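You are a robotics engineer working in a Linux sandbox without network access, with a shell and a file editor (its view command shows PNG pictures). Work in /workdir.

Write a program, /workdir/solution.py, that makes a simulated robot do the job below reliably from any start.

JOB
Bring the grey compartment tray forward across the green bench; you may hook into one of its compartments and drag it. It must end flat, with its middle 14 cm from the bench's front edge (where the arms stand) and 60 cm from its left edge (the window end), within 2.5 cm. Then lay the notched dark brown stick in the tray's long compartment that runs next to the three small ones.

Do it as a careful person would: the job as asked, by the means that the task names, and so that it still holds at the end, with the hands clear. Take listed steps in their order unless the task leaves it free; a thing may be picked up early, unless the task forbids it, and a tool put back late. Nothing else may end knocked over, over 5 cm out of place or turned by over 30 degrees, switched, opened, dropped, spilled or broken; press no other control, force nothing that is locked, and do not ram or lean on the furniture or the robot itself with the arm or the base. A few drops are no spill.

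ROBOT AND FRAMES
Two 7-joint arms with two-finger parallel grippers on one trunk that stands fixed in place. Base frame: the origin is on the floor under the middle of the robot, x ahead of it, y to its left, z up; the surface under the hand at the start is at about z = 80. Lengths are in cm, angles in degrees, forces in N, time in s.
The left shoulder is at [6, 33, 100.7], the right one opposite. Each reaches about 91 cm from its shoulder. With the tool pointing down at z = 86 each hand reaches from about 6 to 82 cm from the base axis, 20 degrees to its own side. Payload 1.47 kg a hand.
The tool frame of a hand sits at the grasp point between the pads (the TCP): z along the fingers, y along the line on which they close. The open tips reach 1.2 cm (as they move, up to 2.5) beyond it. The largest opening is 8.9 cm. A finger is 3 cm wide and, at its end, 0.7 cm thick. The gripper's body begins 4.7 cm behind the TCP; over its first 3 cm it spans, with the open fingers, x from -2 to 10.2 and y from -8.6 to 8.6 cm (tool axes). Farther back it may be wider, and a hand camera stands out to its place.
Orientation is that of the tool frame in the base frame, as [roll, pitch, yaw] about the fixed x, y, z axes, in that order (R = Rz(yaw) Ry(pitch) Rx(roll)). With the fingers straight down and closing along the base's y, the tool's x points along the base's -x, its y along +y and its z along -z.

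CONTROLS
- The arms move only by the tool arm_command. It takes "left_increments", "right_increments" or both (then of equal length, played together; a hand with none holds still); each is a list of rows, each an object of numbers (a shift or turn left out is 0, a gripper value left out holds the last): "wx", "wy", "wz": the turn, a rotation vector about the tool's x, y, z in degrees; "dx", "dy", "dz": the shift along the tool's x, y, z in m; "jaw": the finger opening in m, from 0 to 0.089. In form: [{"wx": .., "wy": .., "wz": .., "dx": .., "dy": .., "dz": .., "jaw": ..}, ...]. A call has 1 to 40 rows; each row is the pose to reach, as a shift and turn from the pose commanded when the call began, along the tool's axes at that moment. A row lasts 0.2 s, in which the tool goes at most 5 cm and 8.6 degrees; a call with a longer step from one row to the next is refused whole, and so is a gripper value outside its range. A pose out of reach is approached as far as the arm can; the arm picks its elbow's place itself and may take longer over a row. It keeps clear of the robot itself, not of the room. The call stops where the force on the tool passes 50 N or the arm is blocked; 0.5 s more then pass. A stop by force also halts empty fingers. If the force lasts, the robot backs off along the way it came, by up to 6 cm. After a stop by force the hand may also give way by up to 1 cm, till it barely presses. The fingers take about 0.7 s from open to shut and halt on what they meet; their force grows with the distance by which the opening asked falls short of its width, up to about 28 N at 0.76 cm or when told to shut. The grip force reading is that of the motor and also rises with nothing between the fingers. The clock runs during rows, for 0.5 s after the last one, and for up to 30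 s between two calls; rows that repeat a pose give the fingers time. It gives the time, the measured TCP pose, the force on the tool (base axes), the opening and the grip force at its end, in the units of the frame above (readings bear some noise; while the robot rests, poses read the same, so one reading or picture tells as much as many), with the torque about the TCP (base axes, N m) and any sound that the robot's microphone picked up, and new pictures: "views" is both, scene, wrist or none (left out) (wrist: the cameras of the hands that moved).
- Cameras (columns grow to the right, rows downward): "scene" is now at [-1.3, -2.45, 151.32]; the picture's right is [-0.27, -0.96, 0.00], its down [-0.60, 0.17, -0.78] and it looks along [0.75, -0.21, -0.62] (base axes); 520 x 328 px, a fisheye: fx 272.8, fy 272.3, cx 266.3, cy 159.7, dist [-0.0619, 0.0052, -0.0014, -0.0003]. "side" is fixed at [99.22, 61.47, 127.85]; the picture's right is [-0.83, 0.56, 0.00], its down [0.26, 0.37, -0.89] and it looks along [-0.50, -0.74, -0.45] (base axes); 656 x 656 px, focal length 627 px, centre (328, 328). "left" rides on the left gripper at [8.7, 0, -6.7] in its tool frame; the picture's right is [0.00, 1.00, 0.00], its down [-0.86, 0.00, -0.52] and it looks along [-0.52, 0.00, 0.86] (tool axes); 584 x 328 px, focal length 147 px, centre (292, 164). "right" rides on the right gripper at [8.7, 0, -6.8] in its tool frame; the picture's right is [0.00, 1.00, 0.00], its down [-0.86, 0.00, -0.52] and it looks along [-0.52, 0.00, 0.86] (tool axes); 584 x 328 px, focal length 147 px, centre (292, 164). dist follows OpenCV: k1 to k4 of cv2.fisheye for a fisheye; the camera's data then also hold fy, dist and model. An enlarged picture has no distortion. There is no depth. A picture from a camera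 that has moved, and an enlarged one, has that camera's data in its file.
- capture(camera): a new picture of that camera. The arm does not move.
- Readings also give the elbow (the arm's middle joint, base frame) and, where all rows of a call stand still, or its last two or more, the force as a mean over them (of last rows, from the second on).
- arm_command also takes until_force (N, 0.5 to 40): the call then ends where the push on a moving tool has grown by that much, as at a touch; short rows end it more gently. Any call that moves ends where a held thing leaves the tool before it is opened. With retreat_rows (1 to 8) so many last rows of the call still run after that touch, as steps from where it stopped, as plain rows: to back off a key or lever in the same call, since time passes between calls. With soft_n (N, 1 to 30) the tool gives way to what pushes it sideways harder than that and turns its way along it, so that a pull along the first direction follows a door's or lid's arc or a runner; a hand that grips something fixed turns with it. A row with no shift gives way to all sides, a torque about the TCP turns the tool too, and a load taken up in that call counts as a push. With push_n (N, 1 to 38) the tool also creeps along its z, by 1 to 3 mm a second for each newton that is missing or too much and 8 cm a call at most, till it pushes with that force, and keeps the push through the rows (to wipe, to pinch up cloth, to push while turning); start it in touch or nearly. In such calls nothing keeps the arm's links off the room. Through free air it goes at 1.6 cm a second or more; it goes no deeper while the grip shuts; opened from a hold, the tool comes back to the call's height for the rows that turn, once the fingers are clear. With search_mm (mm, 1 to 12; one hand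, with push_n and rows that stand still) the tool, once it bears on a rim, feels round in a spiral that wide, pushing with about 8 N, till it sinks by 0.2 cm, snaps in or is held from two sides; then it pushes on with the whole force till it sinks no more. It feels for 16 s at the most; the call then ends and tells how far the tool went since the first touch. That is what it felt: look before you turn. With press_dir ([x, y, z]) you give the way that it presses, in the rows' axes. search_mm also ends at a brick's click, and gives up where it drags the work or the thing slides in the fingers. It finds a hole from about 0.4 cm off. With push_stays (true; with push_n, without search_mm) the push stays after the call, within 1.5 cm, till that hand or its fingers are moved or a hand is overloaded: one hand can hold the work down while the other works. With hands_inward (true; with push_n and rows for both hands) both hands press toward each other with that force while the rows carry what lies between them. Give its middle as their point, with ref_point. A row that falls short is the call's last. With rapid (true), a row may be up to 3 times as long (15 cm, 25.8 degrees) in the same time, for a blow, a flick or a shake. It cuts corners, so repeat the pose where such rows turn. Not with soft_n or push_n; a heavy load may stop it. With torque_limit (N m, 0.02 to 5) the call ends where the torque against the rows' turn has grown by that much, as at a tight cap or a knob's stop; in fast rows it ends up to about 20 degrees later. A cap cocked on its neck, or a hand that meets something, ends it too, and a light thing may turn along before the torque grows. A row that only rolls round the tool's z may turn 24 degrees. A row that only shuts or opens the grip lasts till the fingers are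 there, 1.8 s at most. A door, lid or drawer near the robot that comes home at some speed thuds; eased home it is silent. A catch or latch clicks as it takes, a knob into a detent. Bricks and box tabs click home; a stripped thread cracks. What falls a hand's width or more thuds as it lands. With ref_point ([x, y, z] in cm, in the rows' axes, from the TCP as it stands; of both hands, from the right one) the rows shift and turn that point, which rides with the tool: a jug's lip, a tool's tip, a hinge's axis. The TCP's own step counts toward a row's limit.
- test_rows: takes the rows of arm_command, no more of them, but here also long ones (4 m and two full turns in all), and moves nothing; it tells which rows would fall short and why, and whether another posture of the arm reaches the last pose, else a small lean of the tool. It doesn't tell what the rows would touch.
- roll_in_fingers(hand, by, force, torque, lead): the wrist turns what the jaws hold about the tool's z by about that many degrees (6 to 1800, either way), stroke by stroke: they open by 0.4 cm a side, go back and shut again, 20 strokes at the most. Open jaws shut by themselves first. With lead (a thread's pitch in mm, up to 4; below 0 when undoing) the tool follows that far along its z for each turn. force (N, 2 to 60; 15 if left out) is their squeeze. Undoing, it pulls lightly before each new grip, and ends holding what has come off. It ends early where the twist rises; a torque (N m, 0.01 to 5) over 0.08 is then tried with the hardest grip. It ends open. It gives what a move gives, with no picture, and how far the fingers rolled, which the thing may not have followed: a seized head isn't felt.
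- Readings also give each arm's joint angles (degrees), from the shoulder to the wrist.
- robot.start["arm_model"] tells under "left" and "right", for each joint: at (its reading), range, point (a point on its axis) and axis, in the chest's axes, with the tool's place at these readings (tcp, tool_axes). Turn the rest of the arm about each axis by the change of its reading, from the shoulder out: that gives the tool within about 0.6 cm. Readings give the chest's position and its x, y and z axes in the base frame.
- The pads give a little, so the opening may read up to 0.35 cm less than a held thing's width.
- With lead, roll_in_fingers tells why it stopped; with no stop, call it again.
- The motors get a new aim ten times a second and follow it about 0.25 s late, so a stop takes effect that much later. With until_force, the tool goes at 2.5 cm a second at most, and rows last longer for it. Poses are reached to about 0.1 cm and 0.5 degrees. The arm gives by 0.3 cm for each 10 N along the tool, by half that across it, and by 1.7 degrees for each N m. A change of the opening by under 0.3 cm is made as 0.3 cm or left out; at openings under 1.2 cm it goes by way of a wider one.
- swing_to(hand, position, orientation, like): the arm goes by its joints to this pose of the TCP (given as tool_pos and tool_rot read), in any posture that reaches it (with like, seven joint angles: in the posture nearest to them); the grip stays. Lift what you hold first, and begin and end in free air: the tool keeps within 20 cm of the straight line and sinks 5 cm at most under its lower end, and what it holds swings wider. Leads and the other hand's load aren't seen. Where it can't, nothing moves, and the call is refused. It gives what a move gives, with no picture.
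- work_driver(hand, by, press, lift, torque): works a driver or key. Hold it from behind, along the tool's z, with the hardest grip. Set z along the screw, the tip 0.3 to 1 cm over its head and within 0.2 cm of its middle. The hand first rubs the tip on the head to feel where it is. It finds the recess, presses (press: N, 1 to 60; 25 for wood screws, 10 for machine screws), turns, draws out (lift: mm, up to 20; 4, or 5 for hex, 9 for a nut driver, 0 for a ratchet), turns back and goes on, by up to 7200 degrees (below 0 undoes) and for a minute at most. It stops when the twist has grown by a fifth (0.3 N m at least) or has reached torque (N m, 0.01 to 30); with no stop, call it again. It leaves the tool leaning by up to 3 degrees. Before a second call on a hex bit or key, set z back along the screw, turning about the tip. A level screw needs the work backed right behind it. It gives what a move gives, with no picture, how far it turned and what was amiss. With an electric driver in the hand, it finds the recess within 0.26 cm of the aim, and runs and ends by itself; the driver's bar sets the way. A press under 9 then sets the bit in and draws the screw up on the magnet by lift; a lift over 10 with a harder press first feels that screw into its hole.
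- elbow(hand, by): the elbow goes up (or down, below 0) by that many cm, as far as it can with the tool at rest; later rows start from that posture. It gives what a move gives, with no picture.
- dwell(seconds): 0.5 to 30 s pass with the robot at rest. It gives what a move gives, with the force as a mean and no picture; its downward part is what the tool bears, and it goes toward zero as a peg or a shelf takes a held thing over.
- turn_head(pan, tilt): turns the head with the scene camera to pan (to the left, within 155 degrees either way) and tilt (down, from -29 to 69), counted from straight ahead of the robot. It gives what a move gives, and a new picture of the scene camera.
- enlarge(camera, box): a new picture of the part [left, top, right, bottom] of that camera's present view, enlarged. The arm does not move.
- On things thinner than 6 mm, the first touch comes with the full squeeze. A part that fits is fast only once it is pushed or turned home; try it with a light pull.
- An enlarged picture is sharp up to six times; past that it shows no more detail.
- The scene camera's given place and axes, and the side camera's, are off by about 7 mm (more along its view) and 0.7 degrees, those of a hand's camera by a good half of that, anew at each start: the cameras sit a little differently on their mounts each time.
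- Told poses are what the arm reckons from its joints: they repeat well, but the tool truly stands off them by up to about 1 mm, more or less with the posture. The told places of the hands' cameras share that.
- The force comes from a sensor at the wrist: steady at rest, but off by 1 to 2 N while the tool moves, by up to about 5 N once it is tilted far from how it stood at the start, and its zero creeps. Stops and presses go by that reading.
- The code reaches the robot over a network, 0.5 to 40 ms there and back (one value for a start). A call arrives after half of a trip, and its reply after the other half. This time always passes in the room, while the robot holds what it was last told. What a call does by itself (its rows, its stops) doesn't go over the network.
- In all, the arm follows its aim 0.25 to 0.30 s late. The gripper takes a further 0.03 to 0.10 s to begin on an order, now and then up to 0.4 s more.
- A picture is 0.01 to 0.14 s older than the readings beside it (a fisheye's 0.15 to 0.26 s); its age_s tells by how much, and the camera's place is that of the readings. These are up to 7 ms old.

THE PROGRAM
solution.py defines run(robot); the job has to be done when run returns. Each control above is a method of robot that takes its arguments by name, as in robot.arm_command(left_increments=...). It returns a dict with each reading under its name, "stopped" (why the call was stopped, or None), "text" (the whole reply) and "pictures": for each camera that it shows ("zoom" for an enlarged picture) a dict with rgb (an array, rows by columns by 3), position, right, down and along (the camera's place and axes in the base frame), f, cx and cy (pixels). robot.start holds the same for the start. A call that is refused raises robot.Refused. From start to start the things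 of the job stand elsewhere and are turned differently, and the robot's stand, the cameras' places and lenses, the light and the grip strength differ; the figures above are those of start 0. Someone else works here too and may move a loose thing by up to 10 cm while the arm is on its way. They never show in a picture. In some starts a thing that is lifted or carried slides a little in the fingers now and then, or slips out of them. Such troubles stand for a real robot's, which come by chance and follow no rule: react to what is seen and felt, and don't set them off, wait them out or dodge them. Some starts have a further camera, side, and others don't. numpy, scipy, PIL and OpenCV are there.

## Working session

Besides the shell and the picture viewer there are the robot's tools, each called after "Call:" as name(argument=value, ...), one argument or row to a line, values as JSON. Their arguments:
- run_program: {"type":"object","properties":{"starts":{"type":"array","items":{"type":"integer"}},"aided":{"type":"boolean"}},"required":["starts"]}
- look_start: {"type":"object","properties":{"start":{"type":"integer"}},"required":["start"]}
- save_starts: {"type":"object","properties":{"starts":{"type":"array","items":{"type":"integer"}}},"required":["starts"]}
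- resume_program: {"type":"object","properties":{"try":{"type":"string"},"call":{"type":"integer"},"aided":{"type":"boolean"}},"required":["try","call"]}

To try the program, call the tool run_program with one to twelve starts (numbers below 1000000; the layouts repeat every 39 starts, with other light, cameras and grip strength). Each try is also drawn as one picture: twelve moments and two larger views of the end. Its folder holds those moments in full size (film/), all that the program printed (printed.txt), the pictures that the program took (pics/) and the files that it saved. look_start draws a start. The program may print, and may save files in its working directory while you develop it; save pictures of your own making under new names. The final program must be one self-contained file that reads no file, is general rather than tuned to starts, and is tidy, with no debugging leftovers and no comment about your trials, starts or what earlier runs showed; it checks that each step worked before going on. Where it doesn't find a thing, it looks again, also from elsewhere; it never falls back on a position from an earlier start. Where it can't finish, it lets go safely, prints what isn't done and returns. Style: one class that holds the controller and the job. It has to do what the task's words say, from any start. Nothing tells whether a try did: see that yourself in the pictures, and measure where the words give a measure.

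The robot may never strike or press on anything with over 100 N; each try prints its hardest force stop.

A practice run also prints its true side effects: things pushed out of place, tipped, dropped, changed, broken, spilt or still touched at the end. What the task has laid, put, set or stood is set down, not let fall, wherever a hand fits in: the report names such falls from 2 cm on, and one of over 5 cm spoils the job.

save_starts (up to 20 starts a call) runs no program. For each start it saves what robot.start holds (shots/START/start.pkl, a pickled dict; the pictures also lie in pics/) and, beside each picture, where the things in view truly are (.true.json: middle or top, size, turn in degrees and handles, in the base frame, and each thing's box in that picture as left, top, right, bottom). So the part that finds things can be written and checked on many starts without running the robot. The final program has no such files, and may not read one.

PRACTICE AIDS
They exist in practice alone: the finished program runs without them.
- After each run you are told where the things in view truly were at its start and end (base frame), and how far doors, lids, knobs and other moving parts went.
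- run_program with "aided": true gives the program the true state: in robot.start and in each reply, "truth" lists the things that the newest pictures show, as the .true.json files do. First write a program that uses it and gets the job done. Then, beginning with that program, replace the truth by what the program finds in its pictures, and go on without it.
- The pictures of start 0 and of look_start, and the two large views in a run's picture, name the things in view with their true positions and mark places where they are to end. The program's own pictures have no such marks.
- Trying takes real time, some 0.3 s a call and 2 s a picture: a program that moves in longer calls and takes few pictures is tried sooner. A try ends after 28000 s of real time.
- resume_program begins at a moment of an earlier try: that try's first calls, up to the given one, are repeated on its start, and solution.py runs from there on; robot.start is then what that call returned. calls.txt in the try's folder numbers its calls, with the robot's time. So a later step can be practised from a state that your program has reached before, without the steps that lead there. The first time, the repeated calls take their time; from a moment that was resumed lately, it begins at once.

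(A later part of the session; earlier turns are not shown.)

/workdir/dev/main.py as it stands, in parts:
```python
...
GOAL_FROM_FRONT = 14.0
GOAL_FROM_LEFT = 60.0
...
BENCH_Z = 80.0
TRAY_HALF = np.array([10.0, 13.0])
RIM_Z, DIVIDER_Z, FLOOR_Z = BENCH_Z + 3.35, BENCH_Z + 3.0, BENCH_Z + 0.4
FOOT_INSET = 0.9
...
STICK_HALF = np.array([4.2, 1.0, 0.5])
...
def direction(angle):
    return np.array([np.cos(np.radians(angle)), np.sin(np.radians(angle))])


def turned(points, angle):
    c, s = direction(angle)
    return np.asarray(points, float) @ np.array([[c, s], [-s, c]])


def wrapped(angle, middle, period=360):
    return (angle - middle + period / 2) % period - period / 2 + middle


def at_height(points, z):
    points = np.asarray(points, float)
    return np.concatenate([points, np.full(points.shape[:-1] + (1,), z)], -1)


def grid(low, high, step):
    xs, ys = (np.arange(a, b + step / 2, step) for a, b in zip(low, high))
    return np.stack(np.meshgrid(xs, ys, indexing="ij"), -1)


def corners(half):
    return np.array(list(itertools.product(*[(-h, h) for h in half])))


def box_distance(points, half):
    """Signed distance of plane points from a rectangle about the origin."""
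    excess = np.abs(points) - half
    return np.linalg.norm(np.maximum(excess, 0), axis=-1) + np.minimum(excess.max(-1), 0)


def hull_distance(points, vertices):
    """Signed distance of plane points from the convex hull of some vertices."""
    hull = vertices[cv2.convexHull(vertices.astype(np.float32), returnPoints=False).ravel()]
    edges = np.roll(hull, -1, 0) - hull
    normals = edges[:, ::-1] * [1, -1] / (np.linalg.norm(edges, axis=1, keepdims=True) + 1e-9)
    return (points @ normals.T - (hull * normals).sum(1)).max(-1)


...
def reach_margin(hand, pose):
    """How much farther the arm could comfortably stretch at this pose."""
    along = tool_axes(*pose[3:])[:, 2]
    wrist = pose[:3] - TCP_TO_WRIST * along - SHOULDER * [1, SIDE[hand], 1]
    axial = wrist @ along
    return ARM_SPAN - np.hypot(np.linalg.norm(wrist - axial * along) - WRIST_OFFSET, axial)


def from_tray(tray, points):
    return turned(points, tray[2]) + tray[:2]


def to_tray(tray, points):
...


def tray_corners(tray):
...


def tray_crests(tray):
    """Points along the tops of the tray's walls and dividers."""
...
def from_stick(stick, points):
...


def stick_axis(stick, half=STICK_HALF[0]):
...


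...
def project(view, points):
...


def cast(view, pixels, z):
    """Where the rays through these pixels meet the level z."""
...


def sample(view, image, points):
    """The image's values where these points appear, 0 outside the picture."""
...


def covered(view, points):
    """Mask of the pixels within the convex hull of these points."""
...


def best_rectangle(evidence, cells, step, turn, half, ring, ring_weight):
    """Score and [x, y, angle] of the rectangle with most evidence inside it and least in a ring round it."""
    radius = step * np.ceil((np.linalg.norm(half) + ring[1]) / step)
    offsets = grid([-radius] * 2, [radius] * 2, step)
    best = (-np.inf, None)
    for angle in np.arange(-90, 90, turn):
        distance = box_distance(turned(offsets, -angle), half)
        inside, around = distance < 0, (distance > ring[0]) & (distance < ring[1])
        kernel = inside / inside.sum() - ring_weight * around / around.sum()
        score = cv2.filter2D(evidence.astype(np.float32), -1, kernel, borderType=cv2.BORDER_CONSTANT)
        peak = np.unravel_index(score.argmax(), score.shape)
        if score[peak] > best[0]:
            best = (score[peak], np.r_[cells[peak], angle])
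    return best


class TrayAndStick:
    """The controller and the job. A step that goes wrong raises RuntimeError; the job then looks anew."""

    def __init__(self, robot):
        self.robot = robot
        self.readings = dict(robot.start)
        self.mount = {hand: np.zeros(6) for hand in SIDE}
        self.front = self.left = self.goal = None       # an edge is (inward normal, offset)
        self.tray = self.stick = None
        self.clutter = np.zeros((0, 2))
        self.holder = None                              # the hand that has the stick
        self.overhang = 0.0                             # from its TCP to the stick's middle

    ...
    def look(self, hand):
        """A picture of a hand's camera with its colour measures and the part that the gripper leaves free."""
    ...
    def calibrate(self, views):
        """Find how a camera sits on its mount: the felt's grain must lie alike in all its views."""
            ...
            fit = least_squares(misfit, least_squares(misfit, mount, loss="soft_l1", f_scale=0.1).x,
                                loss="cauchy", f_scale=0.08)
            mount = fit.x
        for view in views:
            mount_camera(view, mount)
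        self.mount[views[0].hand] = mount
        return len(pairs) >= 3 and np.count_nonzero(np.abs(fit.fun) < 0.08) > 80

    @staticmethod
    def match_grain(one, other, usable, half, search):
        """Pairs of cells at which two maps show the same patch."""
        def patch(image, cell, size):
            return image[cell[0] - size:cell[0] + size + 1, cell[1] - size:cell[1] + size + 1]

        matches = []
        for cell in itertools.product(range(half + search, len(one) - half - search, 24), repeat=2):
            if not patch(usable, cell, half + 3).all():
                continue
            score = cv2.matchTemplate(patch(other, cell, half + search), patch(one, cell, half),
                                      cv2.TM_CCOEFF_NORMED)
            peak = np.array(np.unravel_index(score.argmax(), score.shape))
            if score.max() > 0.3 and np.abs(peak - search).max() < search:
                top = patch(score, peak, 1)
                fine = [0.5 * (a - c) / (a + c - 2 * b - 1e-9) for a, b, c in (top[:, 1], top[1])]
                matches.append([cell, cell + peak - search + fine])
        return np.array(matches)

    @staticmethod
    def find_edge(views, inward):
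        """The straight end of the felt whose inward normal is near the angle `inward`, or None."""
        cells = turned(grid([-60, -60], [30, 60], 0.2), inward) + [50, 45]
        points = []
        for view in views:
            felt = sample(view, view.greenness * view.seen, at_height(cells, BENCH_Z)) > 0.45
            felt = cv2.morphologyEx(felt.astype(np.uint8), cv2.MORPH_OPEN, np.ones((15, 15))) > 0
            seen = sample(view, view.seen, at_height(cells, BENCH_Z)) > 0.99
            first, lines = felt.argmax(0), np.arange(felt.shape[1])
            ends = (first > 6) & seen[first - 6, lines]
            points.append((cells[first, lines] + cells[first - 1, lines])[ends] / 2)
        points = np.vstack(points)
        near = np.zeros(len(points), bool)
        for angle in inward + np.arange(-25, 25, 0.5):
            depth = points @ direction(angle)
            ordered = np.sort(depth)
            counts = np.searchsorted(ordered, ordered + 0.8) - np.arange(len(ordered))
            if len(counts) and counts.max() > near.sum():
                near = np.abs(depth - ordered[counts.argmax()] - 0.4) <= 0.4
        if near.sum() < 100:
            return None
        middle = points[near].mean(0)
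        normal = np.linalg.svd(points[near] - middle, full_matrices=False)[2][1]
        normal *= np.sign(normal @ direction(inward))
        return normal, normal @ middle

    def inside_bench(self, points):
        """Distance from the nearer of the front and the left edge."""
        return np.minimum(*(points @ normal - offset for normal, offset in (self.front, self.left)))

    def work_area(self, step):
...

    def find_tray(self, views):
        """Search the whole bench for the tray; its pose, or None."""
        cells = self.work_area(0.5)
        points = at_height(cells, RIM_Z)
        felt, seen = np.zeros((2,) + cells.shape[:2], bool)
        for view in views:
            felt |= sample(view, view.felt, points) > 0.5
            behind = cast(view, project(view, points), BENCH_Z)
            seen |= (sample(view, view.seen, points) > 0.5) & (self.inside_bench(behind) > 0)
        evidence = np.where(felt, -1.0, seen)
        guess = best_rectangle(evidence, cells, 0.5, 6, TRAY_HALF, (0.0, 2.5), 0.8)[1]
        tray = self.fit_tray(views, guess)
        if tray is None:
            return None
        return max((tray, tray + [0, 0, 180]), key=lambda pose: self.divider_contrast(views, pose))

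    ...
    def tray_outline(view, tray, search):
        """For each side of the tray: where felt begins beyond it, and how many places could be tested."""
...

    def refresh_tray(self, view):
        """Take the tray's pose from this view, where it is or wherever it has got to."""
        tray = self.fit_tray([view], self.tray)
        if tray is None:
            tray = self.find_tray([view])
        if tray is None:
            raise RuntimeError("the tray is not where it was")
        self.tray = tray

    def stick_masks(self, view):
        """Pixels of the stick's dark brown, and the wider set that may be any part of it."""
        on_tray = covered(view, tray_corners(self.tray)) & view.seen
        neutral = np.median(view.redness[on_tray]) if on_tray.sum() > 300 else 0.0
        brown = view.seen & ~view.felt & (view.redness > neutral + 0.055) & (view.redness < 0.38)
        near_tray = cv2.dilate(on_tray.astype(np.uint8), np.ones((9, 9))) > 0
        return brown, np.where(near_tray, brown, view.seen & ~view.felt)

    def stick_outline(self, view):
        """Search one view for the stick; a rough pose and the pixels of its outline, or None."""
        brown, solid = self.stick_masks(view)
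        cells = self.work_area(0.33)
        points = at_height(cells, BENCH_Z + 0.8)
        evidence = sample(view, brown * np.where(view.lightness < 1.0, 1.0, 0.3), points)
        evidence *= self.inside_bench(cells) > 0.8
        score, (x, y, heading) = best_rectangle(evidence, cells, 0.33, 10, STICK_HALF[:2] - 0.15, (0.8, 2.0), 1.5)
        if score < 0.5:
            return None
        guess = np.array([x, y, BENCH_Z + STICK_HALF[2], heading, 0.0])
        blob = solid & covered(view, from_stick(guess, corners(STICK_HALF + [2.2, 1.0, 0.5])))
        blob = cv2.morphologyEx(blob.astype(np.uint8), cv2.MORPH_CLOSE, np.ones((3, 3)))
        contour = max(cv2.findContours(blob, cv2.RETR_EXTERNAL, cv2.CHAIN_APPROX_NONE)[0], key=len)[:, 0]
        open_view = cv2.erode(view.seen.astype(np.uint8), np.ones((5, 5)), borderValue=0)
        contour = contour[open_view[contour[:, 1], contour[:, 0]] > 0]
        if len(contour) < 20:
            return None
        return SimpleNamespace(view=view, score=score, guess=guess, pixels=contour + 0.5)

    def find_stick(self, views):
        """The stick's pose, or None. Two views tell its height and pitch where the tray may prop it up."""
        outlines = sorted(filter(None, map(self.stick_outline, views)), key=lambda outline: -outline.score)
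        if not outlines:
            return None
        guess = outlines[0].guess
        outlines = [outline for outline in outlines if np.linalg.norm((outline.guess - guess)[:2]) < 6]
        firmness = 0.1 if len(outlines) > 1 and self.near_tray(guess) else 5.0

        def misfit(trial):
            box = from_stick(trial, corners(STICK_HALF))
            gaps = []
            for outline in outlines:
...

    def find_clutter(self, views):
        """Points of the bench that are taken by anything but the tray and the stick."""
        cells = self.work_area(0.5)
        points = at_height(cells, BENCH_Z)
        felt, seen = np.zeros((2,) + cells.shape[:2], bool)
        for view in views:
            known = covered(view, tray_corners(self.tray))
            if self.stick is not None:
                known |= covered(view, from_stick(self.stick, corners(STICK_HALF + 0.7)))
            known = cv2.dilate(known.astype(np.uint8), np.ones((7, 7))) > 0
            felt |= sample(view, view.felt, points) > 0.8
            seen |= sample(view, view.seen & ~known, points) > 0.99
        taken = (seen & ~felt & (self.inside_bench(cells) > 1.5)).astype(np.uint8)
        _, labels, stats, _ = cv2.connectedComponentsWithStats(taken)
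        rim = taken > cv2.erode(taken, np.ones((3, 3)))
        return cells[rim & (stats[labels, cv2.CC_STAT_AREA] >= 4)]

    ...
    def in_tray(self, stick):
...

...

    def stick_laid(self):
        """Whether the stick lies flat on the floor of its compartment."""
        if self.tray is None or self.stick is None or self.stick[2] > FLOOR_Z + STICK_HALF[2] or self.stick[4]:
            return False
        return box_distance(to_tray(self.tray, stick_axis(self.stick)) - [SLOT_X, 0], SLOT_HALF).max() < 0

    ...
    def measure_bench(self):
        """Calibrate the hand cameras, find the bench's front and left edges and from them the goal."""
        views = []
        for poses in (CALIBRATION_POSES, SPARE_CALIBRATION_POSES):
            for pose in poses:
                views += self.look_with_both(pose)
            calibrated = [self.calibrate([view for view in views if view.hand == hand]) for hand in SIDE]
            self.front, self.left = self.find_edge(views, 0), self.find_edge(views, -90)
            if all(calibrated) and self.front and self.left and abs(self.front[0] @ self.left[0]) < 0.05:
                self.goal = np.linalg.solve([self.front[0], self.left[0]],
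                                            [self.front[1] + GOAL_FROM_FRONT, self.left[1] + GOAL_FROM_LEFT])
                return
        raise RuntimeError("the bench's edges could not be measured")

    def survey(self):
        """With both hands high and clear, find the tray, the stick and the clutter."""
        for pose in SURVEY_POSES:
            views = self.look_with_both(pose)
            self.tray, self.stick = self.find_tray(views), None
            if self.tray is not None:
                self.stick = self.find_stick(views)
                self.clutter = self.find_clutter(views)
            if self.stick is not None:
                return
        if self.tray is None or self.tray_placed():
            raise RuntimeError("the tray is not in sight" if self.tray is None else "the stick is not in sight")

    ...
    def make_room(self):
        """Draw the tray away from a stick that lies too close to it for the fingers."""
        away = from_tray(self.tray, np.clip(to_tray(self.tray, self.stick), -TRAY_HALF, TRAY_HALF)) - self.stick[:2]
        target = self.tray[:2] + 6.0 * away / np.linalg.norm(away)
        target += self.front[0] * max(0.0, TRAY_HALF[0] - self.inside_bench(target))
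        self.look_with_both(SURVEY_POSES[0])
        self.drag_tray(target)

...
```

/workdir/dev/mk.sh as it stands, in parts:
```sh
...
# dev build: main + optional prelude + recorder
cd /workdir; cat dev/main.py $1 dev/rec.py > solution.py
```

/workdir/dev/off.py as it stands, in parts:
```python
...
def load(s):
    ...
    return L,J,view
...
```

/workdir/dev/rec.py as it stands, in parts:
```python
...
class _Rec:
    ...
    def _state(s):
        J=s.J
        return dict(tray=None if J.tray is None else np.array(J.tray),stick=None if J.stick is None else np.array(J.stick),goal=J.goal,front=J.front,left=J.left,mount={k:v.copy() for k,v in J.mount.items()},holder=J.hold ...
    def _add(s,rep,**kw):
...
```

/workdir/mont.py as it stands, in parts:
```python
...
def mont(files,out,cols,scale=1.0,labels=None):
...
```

View /workdir/pics/a.png

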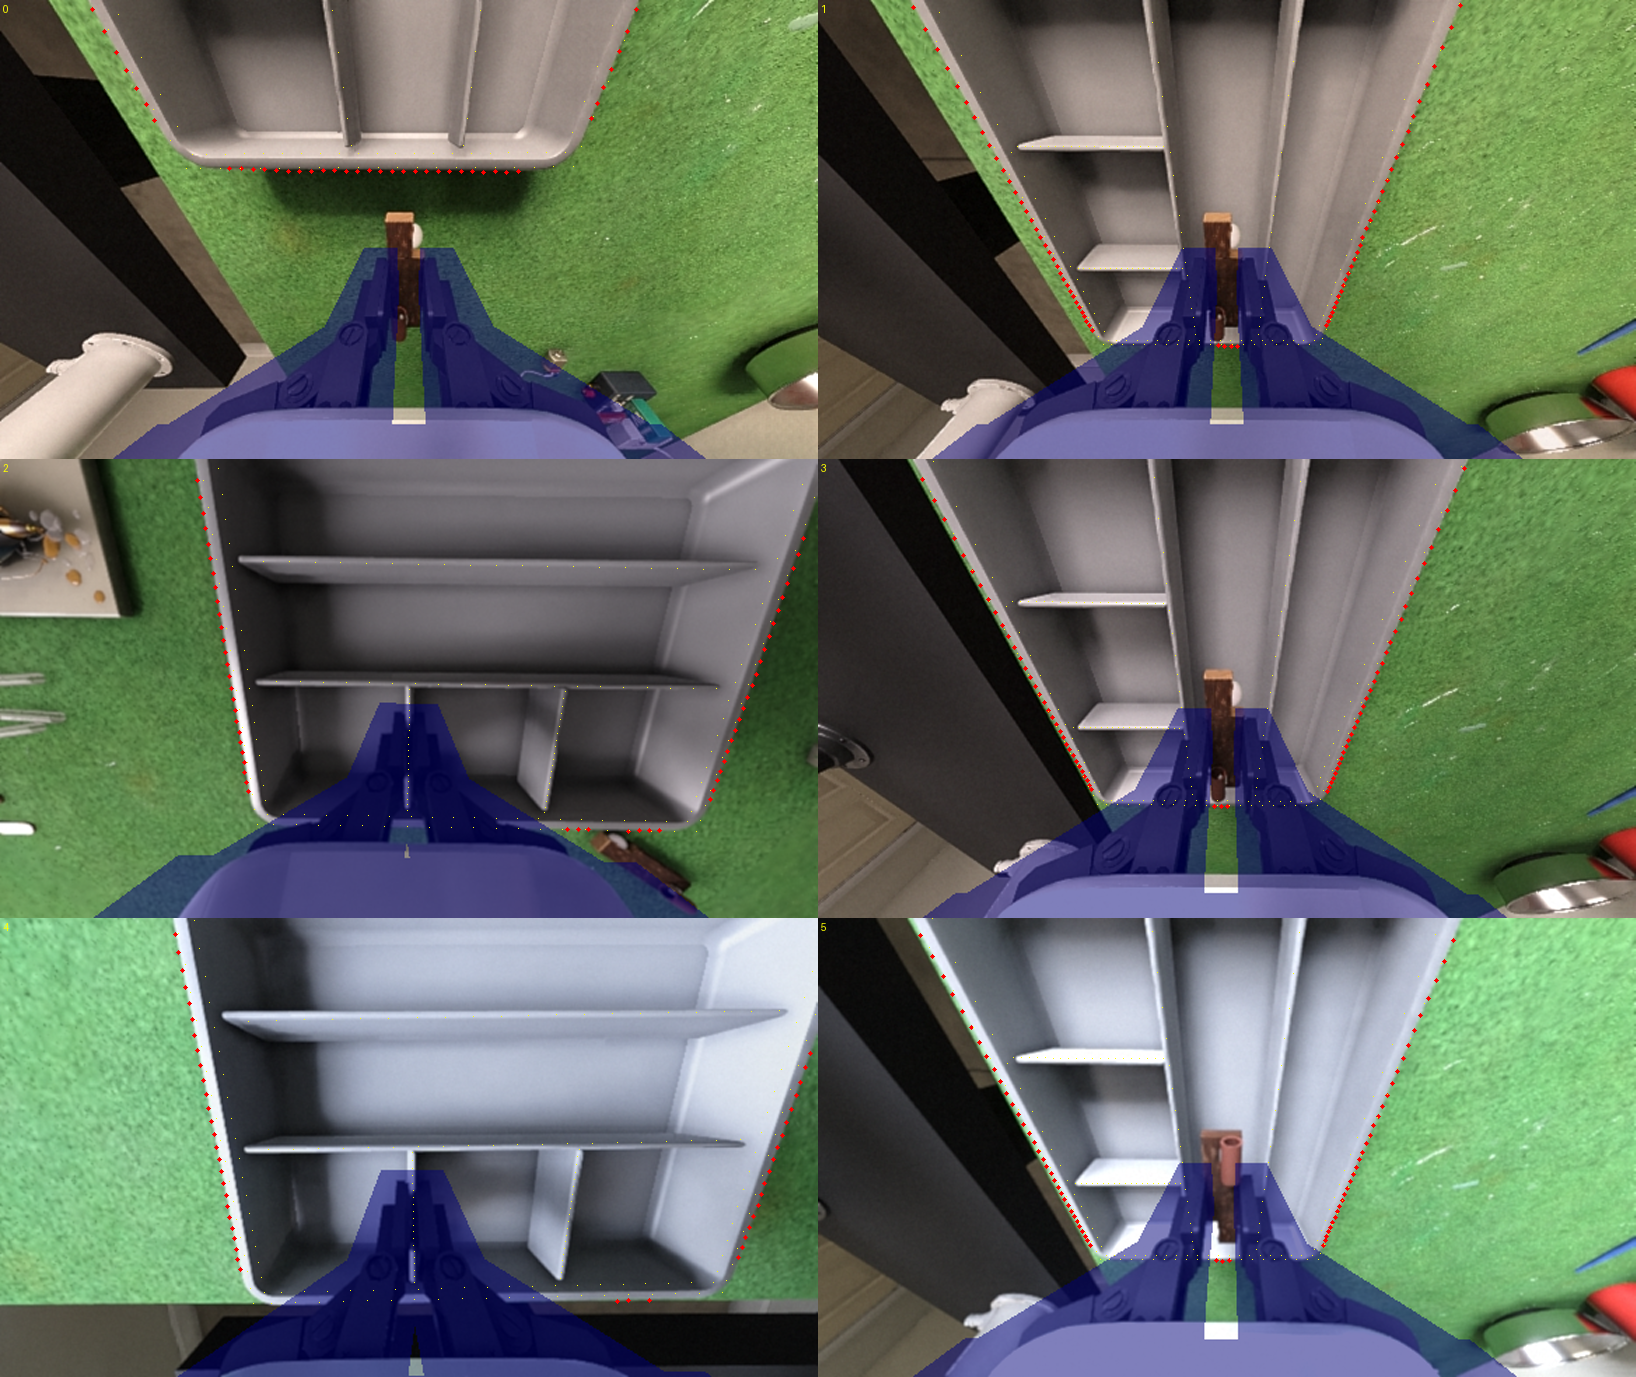

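```bash
cd /workdir; cat > dev/t2.py <<'EOF'
import sys,json,glob; sys.path[:0]=['dev','.']
import numpy as np, main as m
np.set_printoptions(suppress=True,linewidth=200,precision=1)
for s in range(20):
    T={}
    for f in glob.glob(f'shots/{s}/pics/*.true.json'):
        d=json.load(open(f)); d=d if isinstance(d,list) else d.get('things',d)
        for t in d: T[t['name']]=t
    st=T.get('notched wooden stick'); tr=T.get('drawer tray'); sp=T.get('green bench front strip')
    if st is None: print(s,'no stick',list(T)[:3]); continue
    c=np.array(st['centre'])
    rm=lambda p:max(m.reach_margin(h,np.r_[p[:2],m.CARRY_Z,0,0]) for h in m.SIDE)
    worst=min(rm(c[:2]+10*m.direction(a)) for a in range(0,360,10))
    print(s,'stick',c[:2],round(m.wrapped(st['yaw']+90,0,180)),'tray',tr and tr['centre'][:2],'goal',sp and np.array(sp['top'][:2])+[.5,15],'margin %.1f worst %.1f'%(rm(c),worst))
EOF
python3 dev/t2.py
```

```text
0 stick [ 61.5 -20.8] -23 tray [80.7, 5.8] goal [51. 15.] margin 11.9 worst 2.2
1 stick [ 52.9 -10.9] 56 tray [69.1, 3.6] goal [41. 15.] margin 16.8 worst 7.1
2 stick [ 50.8 -17. ] 88 tray [68.9, 7.9] goal [41. 20.] margin 20.9 worst 11.2
3 stick [49.3  0.9] 27 tray [74.2, 2.8] goal [46. 20.] margin 14.8 worst 6.7
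4 stick [ 56.3 -19.9] -34 tray [80.4, 4.7] goal [51. 10.] margin 16.7 worst 6.9
5 stick [53.1 -5.1] -20 tray [75.3, 5.4] goal [51. 20.] margin 14.0 worst 4.2
6 stick [ 62.6 -15.5] 16 tray [69.4, 3.7] goal [51. 10.] margin 9.6 worst -0.2
7 stick [46.7 -9.6] -15 tray [73.0, 1.9] goal [51. 15.] margin 21.5 worst 11.8
8 stick [ 52.9 -15.8] -22 tray [74.2, 8.2] goal [46. 15.] margin 18.6 worst 8.9
9 stick [44.8 -9.8] 30 tray [61.6, -1.2] goal [41. 15.] margin 23.2 worst 13.5
10 stick [ 52.5 -16.3] 37 tray [70.3, -4.1] goal [46. 10.] margin 19.1 worst 9.4
11 stick [ 46.  -26.3] -60 tray [72.9, -1.2] goal [41. 10.] margin 27.6 worst 18.0
12 stick [49.2 -2.5] -33 tray [66.7, 4.9] goal [41. 15.] margin 15.8 worst 6.8
13 stick [ 57.6 -16.5] -33 tray [77.3, 8.2] goal [46. 15.] margin 14.5 worst 4.8
14 stick [ 55.5 -10.8] 81 tray [74.3, -0.2] goal [46. 15.] margin 14.5 worst 4.7
15 stick [ 62.7 -16.1] -11 tray [75.9, 7.8] goal [51. 20.] margin 9.7 worst -0.1
16 stick [ 57.7 -11.9] -53 tray [78.3, 3.7] goal [46. 20.] margin 12.9 worst 3.1
17 stick [54.7 -5.7] 43 tray [76.1, 6.1] goal [46. 15.] margin 12.9 worst 3.1
18 stick [ 57.  -26.1] -73 tray [78.9, 1.8] goal [51. 15.] margin 17.2 worst 7.4
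19 stick [56.1 -6. ] 37 tray [76.5, 9.9] goal [51. 15.] margin 11.9 worst 2.1
```

```bash
cd /workdir; python3 - <<'EOF'
import re
s=open('dev/main.py').read()
def rep(a,b):
    global s
    assert s.count(a)==1,(s.count(a),a)
    s=s.replace(a,b)
def between(a,b,new):
    global s
    i=s.index(a); j=s.index(b,i); s=s[:i]+new+s[j:]

between('def best_rectangle','class TrayAndStick','''def best_rectangle(wanted, unwanted, cells, turn, half, ring):
    """Score and [x, y, angle] of the rectangle with most of one map inside it and least of another round it."""
    def mean_under(image, mask):
        return cv2.filter2D(image.astype(np.float32), -1, mask / mask.sum(), borderType=cv2.BORDER_CONSTANT)

    step = cells[1, 0, 0] - cells[0, 0, 0]
    radius = step * np.ceil((np.linalg.norm(half) + ring[1]) / step)
    offsets = grid([-radius] * 2, [radius] * 2, step)
    best = (-np.inf, None)
    for angle in np.arange(-90, 90, turn):
        distance = box_distance(turned(offsets, -angle), half)
        score = mean_under(wanted, distance < 0) - mean_under(unwanted, (distance > ring[0]) & (distance < ring[1]))
        peak = np.unravel_index(score.argmax(), score.shape)
        if score[peak] > best[0]:
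            best = (score[peak], np.r_[cells[peak], angle])
    return best


''')
rep("guess = best_rectangle(evidence, cells, 0.5, 6, TRAY_HALF, (0.0, 2.5), 0.8)[1]\n        tray = self.fit_tray(views, guess)",
    "guess = best_rectangle(evidence, 0.8 * evidence, cells, 6, TRAY_HALF, (0.0, 2.5))[1]\n        tray = self.fit_tray(views, guess, axes_needed=2)")

between('    @staticmethod\n    def find_edge','    def inside_bench','''    @staticmethod
    def edge_points(views, inward):
        """Points of the straight end of the felt whose inward normal is near the angle `inward`."""
        cells = turned(grid([-60, -60], [30, 60], 0.2), inward) + [50, 45]
        points = []
        for view in views:
            felt = sample(view, view.greenness * view.seen, at_height(cells, BENCH_Z)) > 0.45
            felt = cv2.morphologyEx(felt.astype(np.uint8), cv2.MORPH_OPEN, np.ones((15, 15))) > 0
            seen = sample(view, view.seen, at_height(cells, BENCH_Z)) > 0.99
            first, lines = felt.argmax(0), np.arange(felt.shape[1])
            ends = (first > 6) & seen[first - 6, lines]
            ends &= np.linalg.norm(cells[first, lines] - view.position[:2], axis=1) < 45
            points.append((cells[first, lines] + cells[first - 1, lines])[ends] / 2)
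        points = np.vstack(points)
        near = np.zeros(len(points), bool)
        for angle in inward + np.arange(-25, 25, 0.5):
            depth = points @ direction(angle)
            ordered = np.sort(depth)
            counts = np.searchsorted(ordered, ordered + 0.8) - np.arange(len(ordered))
            if len(counts) and counts.max() > near.sum():
                near = np.abs(depth - ordered[counts.argmax()] - 0.4) <= 0.4
        return points[near]

    def fit_corner(self, views):
        """Fit the bench's front and left edges, square to each other, and place the goal by them."""
        front, left = self.edge_points(views, 0), self.edge_points(views, -90)
        if min(len(front), len(left)) < 80:
            return False
        spread = np.vstack([front - front.mean(0), turned(left - left.mean(0), 90)])
        inward = np.linalg.svd(spread, full_matrices=False)[2][1]
        inward *= np.sign(inward[0])
        if np.std(spread @ inward) > 0.4:
            return False
        self.inward = np.array([inward, turned(inward, -90)])
        self.corner = np.linalg.solve(self.inward, (self.inward * [front.mean(0), left.mean(0)]).sum(1))
        self.goal = self.corner + np.array([GOAL_FROM_FRONT, GOAL_FROM_LEFT]) @ self.inward
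        return True

''')
rep("return np.minimum(*(points @ normal - offset for normal, offset in (self.front, self.left)))","return ((points - self.corner) @ self.inward.T).min(-1)")
rep("self.front = self.left = self.goal = None       # an edge is (inward normal, offset)","self.corner = self.inward = None                # the bench's front left corner and its edges' normals\n        self.goal = None")
between("            self.front, self.left = self.find_edge","        raise RuntimeError(\"the bench's edges","            if all(calibrated) and self.fit_corner(views):\n                return\n")
rep("target += self.front[0] *","target += self.inward[0] *")

between('    @staticmethod\n    def tray_outline','    def refresh_tray','''    def tray_outline(self, view, tray, search):
        """For each side of the tray in view: where felt begins beyond it, and how many places could be tested."""
        eye = to_tray(tray, view.position)
        offsets = np.arange(-search, search, 0.04)
        for axis, sign in itertools.product((0, 1), (1, -1)):
            normal, along = sign * np.eye(2)[axis], np.eye(2)[1 - axis]
            beyond = eye @ normal - TRAY_HALF[axis]
            shows_foot = beyond * (RIM_Z - BENCH_Z) > FOOT_INSET * (view.position[2] - RIM_Z)
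            inset, z = (FOOT_INSET, BENCH_Z + 0.2) if shows_foot else (0.0, RIM_Z)
            span = TRAY_HALF[1 - axis] - 2.2 - inset
            line = np.outer(np.arange(-span, span, 0.6), along) + normal * (TRAY_HALF[axis] - inset)
            rays = at_height(from_tray(tray, line[:, None] + offsets[:, None] * normal), z)
            behind = cast(view, project(view, rays[:, len(offsets) // 2]), BENCH_Z)
            usable = (sample(view, view.seen, rays) > 0.99).all(1) & (self.inside_bench(behind) > 0.7)
            first = (sample(view, view.greenness, rays) > 0.4).argmax(1)
            found = usable & (first > 0)
            if usable.sum() > 5:
                yield SimpleNamespace(axis=axis, normal=normal, offset=TRAY_HALF[axis] - inset, tested=usable.sum(),
                                      weight=0.4 if shows_foot else 1.0, points=rays[found, first[found]])

    def fit_tray(self, views, guess, axes_needed=1):
        """Fit the tray's outline near a guess; its pose, or None if it doesn't stand flat there.

        From close by only the sides across one axis may show; the guess then stands for the other axis.
        """
        tray = np.array(guess, float)
        for search in (2.5, 1.0, 0.6):
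            sides = [side for view in views for side in self.tray_outline(view, tray, search)]

            def misfit(trial):
                gaps = [side.weight * (to_tray(trial, side.points) @ side.normal - side.offset - trial[3])
                        for side in sides]
                return np.concatenate(gaps + [0.02 * (trial[:3] - guess), [trial[3]]])

            fit = least_squares(misfit, least_squares(misfit, np.r_[tray, 0], loss="soft_l1", f_scale=0.3).x,
                                loss="cauchy", f_scale=0.15)
            tray = fit.x[:3]
        axes = np.array([side.axis for side in sides for _ in side.points], int)
        close = np.bincount(axes[np.abs(fit.fun[:-4]) < 0.25], minlength=2)
        if (close >= 10).sum() < axes_needed or close.sum() < 0.55 * sum(side.tested for side in sides):
            return None
        inner = at_height(from_tray(tray, grid(1 - TRAY_HALF, TRAY_HALF - 1, 1.0)), RIM_Z)
        if abs(fit.x[3]) > 0.45 or any(sample(view, view.felt, inner).mean() > 0.02 for view in views):
            return None
        return tray

''')

between('    def stick_masks','    def find_clutter','''    def stick_masks(self, view):
        """Pixels of the stick's brown, and the wider set that is neither felt nor tray."""
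        on_tray = covered(view, tray_corners(self.tray)) & view.seen
        neutral = np.median(view.redness[on_tray]) if on_tray.sum() > 300 else 0.0
        brown = view.seen & ~view.felt & (view.redness > neutral + 0.055) & (view.redness < 0.38)
        near_tray = cv2.dilate(on_tray.astype(np.uint8), np.ones((9, 9))) > 0
        return brown, np.where(near_tray, brown, view.seen & ~view.felt)

    def stick_outline(self, view, cells):
        """Search these cells for a dark brown bar that lies by itself; a rough pose and its outline, or None."""
        brown, solid = self.stick_masks(view)
        points = at_height(cells, BENCH_Z + 0.8)
        on_bench = self.inside_bench(cells) > 0.8
        likeness = np.where(brown & (view.lightness < 1.0), 1.0, 0.4 * (solid & (view.redness < 0.38)))
        score, (x, y, heading) = best_rectangle(
            sample(view, likeness, points) * on_bench, 2.0 * sample(view, solid, points) * on_bench,
            cells, 10, STICK_HALF[:2] - 0.15, (0.9, 2.2))
        if score < 0.5:
            return None
        guess = np.array([x, y, BENCH_Z + STICK_HALF[2], heading, 0.0])
        blob = solid & covered(view, from_stick(guess, corners(STICK_HALF + [2.2, 1.0, 0.5])))
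        blob = cv2.morphologyEx(blob.astype(np.uint8), cv2.MORPH_CLOSE, np.ones((3, 3)))
        contour = max(cv2.findContours(blob, cv2.RETR_EXTERNAL, cv2.CHAIN_APPROX_NONE)[0], key=len)[:, 0]
        open_view = cv2.erode(view.seen.astype(np.uint8), np.ones((5, 5)), borderValue=0)
        contour = contour[open_view[contour[:, 1], contour[:, 0]] > 0]
        if len(contour) < 20:
            return None
        return SimpleNamespace(view=view, score=score, guess=guess, pixels=contour + 0.5)

    @staticmethod
    def fit_stick(outlines, guess, firmness):
        """Fit the stick's box to its outlines, with its height and pitch held this firmly; or None."""
        def misfit(trial):
            box = from_stick(trial, corners(STICK_HALF))
            gaps = []
            for outline in outlines:
                view = outline.view
                pixel = (trial[:3] - view.position) @ view.axes[:, 2] / view.focal
                gaps.append(pixel * (hull_distance(outline.pixels, project(view, box)) + 0.5))
            return np.concatenate(gaps + [(trial - guess) * [0.01, 0.01, firmness, 0.001, 0.1 * firmness]])

        scale = [1, 1, 1, 10, 10]
        fit = least_squares(misfit, least_squares(misfit, guess, x_scale=scale).x, x_scale=scale,
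                            loss="soft_l1", f_scale=0.2)
        return fit.x if np.median(np.abs(fit.fun)) < 0.45 else None

    def find_stick(self, views, cells):
        """The stick's pose, or None. It lies flat unless it crosses the tray; then two views tell its pitch."""
        outlines = sorted(filter(None, (self.stick_outline(view, cells) for view in views)),
                          key=lambda outline: -outline.score)
        if not outlines:
            return None
        guess = outlines[0].guess
        outlines = [outline for outline in outlines if np.linalg.norm((outline.guess - guess)[:2]) < 6]
        guess[2] = (FLOOR_Z if self.in_tray(guess) else BENCH_Z) + STICK_HALF[2]
        stick = self.fit_stick(outlines, guess, 100.0)
        if len(outlines) > 1 and self.near_tray(guess) and (stick is None or self.crosses_tray(stick)):
            propped = self.fit_stick(outlines, guess, 0.1)
            if propped is not None and (propped[2] > guess[2] + 0.6 or abs(propped[4]) > 10):
                return propped
        return None if stick is None else np.r_[stick[:2], guess[2], stick[3], 0.0]

''')
rep("self.stick = self.find_stick(views)\n                self.clutter","self.stick = self.find_stick(views, self.work_area(0.33))\n                self.clutter")
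rep("self.stick = self.find_stick(views)\n        if self.stick is None:","self.stick = self.find_stick(views, grid(self.stick[:2] - 17, self.stick[:2] + 17, 0.25))\n        if self.stick is None:")
rep("    def stick_laid(self):",'''    def crosses_tray(self, stick):
        gaps = tray_crests(self.tray)[:, None, :2] - stick_axis(stick, STICK_HALF[0] - 0.5)[:, :2]
        return np.linalg.norm(gaps, axis=-1).min() < 0.5

    def stick_laid(self):''')
open('dev/main.py','w').write(s)
r=open('dev/rec.py').read().replace("front=J.front,left=J.left","corner=J.corner,inward=J.inward"); open('dev/rec.py','w').write(r)
EOF
cat > dev/off.py <<'EOF'
"""offline perception test on the aided logs"""
import sys,pickle,time; sys.path[:0]=['dev','.']
import numpy as np, main as m
np.set_printoptions(suppress=True,linewidth=200,precision=2)
class Fake:
    def __init__(s): s.start={}
    def capture(s,camera): return dict(s.e['st'],pictures={camera:s.e['pic']})
def load(s):
    L=pickle.load(open(f'data/a{s}.pkl' if isinstance(s,int) else f'runs/{s}/log.pkl','rb')); f=Fake(); J=m.TrayAndStick(f)
    for e in L:
        J.readings.update(e['st']); e['st']=dict(J.readings)
    def view(e): f.e=e; v=J.look(e['cam']); v.e=e; return v
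    V=[view(e) for e in L if e['cam'] and e['name'] in ('A','B','C','measure_bench')]
    J.ok=[J.calibrate([v for v in V if v.hand==h]) for h in m.SIDE]+[J.fit_corner(V)]
    return L,J,view
def true_tray(e):
    T=e['T']['drawer tray']; return np.r_[T['centre'][:2],T['yaw']+90]
def true_stick(e):
    T=e['T']['notched wooden stick']; return np.r_[T['centre'][:2],T['centre'][2]-.4,T['yaw']+90,0]
def terr(t,e):
    T=e['T']['drawer tray']
    return None if t is None else np.r_[t[:2]-T['centre'][:2],m.wrapped(t[2]-T['yaw']-90,0)]
def serr(t,e):
    T=e['T']['notched wooden stick']
    return None if t is None else np.r_[m.turned(t[:2]-T['centre'][:2],-T['yaw']-90),t[2]-T['centre'][2]+.4,m.wrapped(t[3]-T['yaw']-90,0,180),t[4]]
if __name__=='__main__':
  for s in map(int,sys.argv[1:]):
    t0=time.time(); L,J,view=load(s)
    st=L[-1]['T']['green bench front strip']['top']
    print(s,J.ok,'goal err',J.goal-[st[0]+.5,st[1]+15],J.inward[0],'t',round(time.time()-t0,1))
    for n in('D','D2','D3'):
        t0=time.time(); V=[view(e) for e in L if e['name']==n]; e=V[0].e; C=J.work_area(.33)
        J.tray=J.find_tray(V); J.stick=J.find_stick(V,C) if J.tray is not None else None
        print('  ',n,'tray',terr(J.tray,e),'stick',serr(J.stick,e),[o and round(float(o.score),2) for o in [J.stick_outline(v,C) for v in V]],J.stick_laid(),round(time.time()-t0,1))
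    out=[]
    for e in L:
        T=e['T']['drawer tray']; J.tray=np.r_[T['centre'][:2],T['yaw']+90]
        if e['name'] in('trayhover91','pinch','drag2','gate','over'):
            out.append(f"{e['name'][:5]} {terr(J.fit_tray([view(e)],J.tray+[.8,-.7,2]),e)}")
        if e['name'] in('stickhover96','up2'):
            out.append(f"{e['name'][:5]} {serr(J.find_stick([view(e)],J.work_area(.33)),e)}")
    print('     ','; '.join(out))
EOF
python3 dev/off.py 0 1 2 3 6 9 13 16 18
```

```text
0 [np.True_, np.True_, True] goal err [ 0.01 -0.1 ] [1. 0.] t 0.6
   D tray [ 0.01 -0.06  0.18] stick [ 0.02 -0.06 -0.   -1.18  0.  ] [0.89, 0.86] False 0.8
   D2 tray [-0.03 -0.   -0.39] stick [ 0.06 -0.05 -0.   -0.86  0.  ] [0.88, 0.87] False 0.8
   D3 tray [-0.03 -0.01 -0.23] stick [ 0.39 -0.08  0.   -1.92  0.  ] [0.92, 0.91] True 0.8
      trayh [-0.11 -0.07  0.07]; drag2 [0.   0.01 0.02]; stick [-0.02 -0.11 -0.    0.21  0.  ]; gate [-0.02 -0.12 -0.69]; over [-0.14 -0.69 -0.44]; up2 [ 0.19 -0.11  0.   -0.17  0.  ]
1 [np.True_, np.True_, True] goal err [-0.5  -0.05] [ 1.   -0.01] t 0.6
   D tray [0.05 0.1  0.24] stick [ 0.04  0.04 -0.    0.14  0.  ] [0.83, 0.73] False 0.8
   D2 tray [ 0.12 -0.01  0.66] stick [ 0.02  0.   -0.   -0.79  0.  ] [0.86, 0.82] False 0.8
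   D3 tray [ 0.07 -0.01  0.61] stick [ 0.16 -0.23  0.   -2.54  0.  ] [0.61, 0.93] True 0.7
      trayh [0.05 0.03 0.17]; pinch [0.19 0.04 0.17]; drag2 [ 0.13 -0.12  0.51]; stick [-0.15  0.06 -0.    0.28  0.  ]; gate [0.08 0.03 0.4 ]; over [ 0.14 -0.71  0.56]; up2 [-0.03  0.02  0.    0.08  0.  ]
2 [np.True_, np.True_, True] goal err [-0.58 -0.  ] [ 1.   -0.02] t 0.6
   D tray [ 0.07  0.12 -0.3 ] stick None [0.89, 0.75] False 0.8
   D2 tray [ 0.37  0.18 -0.01] stick [38.2  10.08 -0.   84.68  0.  ] [0.84, 0.75] False 0.8
   D3 tray [0.34 0.16 0.06] stick [ -0.78   0.63   0.   -10.69   0.  ] [0.68, 0.79] True 0.8
      trayh [ 0.05  0.05 -0.19]; pinch [ 0.19 -0.05 -0.16]; drag2 [ 0.09 -0.07  0.23]; stick [ 0.16  0.02 -0.   -0.82  0.  ]; stick [ 0.12  0.03 -0.   -1.27  0.  ]; gate [ 0.25 -0.16 -0.29]; over [ 0.05 -0.7  -0.35]; up2 [ 0.22  0.06  0.   -0.94  0.  ]
3 [np.True_, np.True_, True] goal err [ 0.02 -0.2 ] [ 1. -0.] t 0.5
   D tray [-0.1   0.11 -0.1 ] stick [ 0.13 -0.24 -0.   -2.69  0.  ] [0.84, 0.8] False 0.8
   D2 tray [-0.06  0.05 -0.12] stick [ 0.06 -0.31 -0.   -1.61  0.  ] [0.91, 0.87] False 0.7
   D3 tray [-0.    0.06 -0.03] stick [73.13 16.93 -0.4  84.42  0.  ] [None, 0.69] False 0.8
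      trayh [-0.06  0.02 -0.1 ]; pinch [ 0.06 -0.02 -0.25]; drag2 [ 0.06 -0.04 -0.32]; stick [ 0.12 -0.09 -0.   -0.23  0.  ]; gate [ 0.01 -0.11 -0.7 ]; over [-0.08 -0.71 -0.45]; up2 [ 0.17 -0.18  0.   -0.2   0.  ]
6 [np.True_, np.True_, True] goal err [ 0.04 -0.31] [ 1. -0.] t 0.5
   D tray [-0.13 -0.1   0.04] stick [ 0.08 -0.09 -0.    0.02  0.  ] [0.94, 0.82] False 0.8
   D2 tray [-0.19 -0.08  0.66] stick [ 0.12 -0.27 -0.    0.76  0.  ] [0.95, 0.84] False 0.8
   D3 tray [-0.15 -0.09  0.67] stick [ 0.11 -0.1   0.   -3.95  0.  ] [0.96, 0.89] True 0.8
      trayh [-0.01 -0.06 -0.16]; pinch [ 0.02 -0.05 -0.21]; drag2 [ 0.8  -0.06 -0.22]; stick [ 0.07  0.   -0.    0.27  0.  ]; gate [-0.42 -0.09  0.15]; over [-0.32 -0.71  0.43]; up2 [ 0.2  -0.24  0.   -0.21  0.  ]
9 [np.True_, np.True_, True] goal err [-0.37 -0.31] [ 1.   -0.01] t 0.6
   D tray [ 0.04 -0.02  0.16] stick [-0.04 -0.06 -0.   -0.49  0.  ] [0.89, 0.82] False 0.7
   D2 tray [0.06 0.   0.16] stick [-0.03 -0.   -0.   -1.22  0.  ] [0.92, 0.82] False 0.7
   D3 tray [0.1  0.03 0.32] stick [ 0.11 -0.12  0.    4.99  0.  ] [None, 0.93] True 0.7
      trayh [-0.16  0.05  0.21]; pinch [-0.13  0.09  0.25]; drag2 [-0.06  0.04  0.51]; stick [-12.56 -51.81  -0.   -30.64   0.  ]; gate [ 0.04 -0.02  0.23]; over [ 0.04 -0.7   0.25]; up2 [ 0.03 -0.1   0.    0.75  0.  ]
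13 [np.True_, np.True_, True] goal err [-0.27  0.18] [ 1.   -0.01] t 0.5
   D tray [-0.09 -0.05 -0.23] stick [ 0.35 -0.14 -0.   -1.05  0.  ] [0.93, 0.59] False 0.8
   D2 tray [ 0.    0.12 -0.52] stick [ 0.22 -0.   -0.   -2.43  0.  ] [0.92, 0.72] False 0.8
   D3 tray [-0.04  0.11 -0.46] stick [  0.64  -0.36   0.   -13.02   0.  ] [0.68, 0.59] True 0.8
      trayh [-0.03 -0.   -0.27]; pinch [ 0.01  0.02 -0.01]; drag2 [ 0.8  -0.05 -0.81]; stick [-29.82  33.77  -0.    36.16   0.  ]; gate [-0.02 -0.08 -0.79]; over [-0.07 -0.71 -0.49]; up2 [-0.09  0.09  0.    1.03  0.  ]
16 [np.True_, np.True_, True] goal err [ 0.1  -0.11] [1. 0.] t 0.6
   D tray [ 0.02 -0.09  0.03] stick None [0.88, 0.8] False 0.8
   D2 tray [ 0.22  0.01 -0.51] stick [ 0.08 -0.11 -0.   -2.07  0.  ] [0.85, 0.81] False 0.8
   D3 tray [ 0.24  0.02 -0.56] stick [-73.21 -17.23  -0.4   84.34   0.  ] [None, 0.68] False 0.8
      trayh [-0.02  0.01  0.2 ]; pinch [ 0.03  0.01 -0.01]; drag2 [ 0.04 -0.03 -0.26]; stick [-0.18 -0.07 -0.   -1.    0.  ]; gate [ 0.16 -0.16 -0.81]; over [ 0.09 -0.7  -0.63]; up2 [-0.02 -0.15  0.    0.23  0.  ]
18 [np.True_, np.True_, True] goal err [ 0.27 -0.3 ] [1. 0.] t 0.6
   D tray [ 0.07 -0.17  0.11] stick [-0.29 -0.15 -0.   -2.31  0.  ] [0.83, 0.8] False 0.8
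   D2 tray [ 0.24 -0.14 -0.33] stick [ 0.07 -0.22 -0.   -0.56  0.  ] [0.86, 0.82] False 0.8
   D3 tray [ 0.2  -0.13 -0.37] stick [-0.   -0.23  0.    1.39  0.  ] [0.93, 0.82] True 0.8
      trayh [ 0.08 -0.14  0.03]; trayh [ 0.1  -0.1   0.43]; pinch [ 0.14 -0.12  0.33]; drag2 [ 0.18 -0.17 -0.27]; stick [-0.08 -0.1  -0.    0.01  0.  ]; gate [-0.03 -0.2  -0.45]; over [-0.05 -0.71 -0.38]; up2 [-0.17 -0.12  0.    0.67  0.  ]
```

```bash
cd /workdir; cat > dev/t1.py <<'EOF'
import sys; sys.path[:0]=['dev','.']
from off import *
from mont import mont
import cv2
ims=[];lab=[]
for s,n,c in ((2,'D','left'),(2,'D2','left'),(3,'D3','right'),(3,'D3','left'),(16,'D','left'),(16,'D3','right'),(9,'stickhover96','right'),(13,'stickhover96','right')):
    L,J,view=load(s)
    e=[e for e in L if e['name']==n and e['cam']==c][0]; J.tray=true_tray(e)
    v=view(e); im=e['pic']['rgb'].copy(); im[~v.seen,2]+=40
    im=cv2.resize(im,None,fx=1.3,fy=1.3,interpolation=cv2.INTER_CUBIC)
    o=J.stick_outline(v,J.work_area(.33))
    if o:
        p=m.project(v,o.guess[:3]); cv2.circle(im,tuple((p*1.3).astype(int)),30,(255,255,0),1)
    ims.append(im); lab.append(f"{s} {n} {c} {o and o.guess} {o and o.score}")
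mont(ims,'pics/a.png',2,1,lab)
EOF
python3 dev/t1.py
```

```text
(no output)
```

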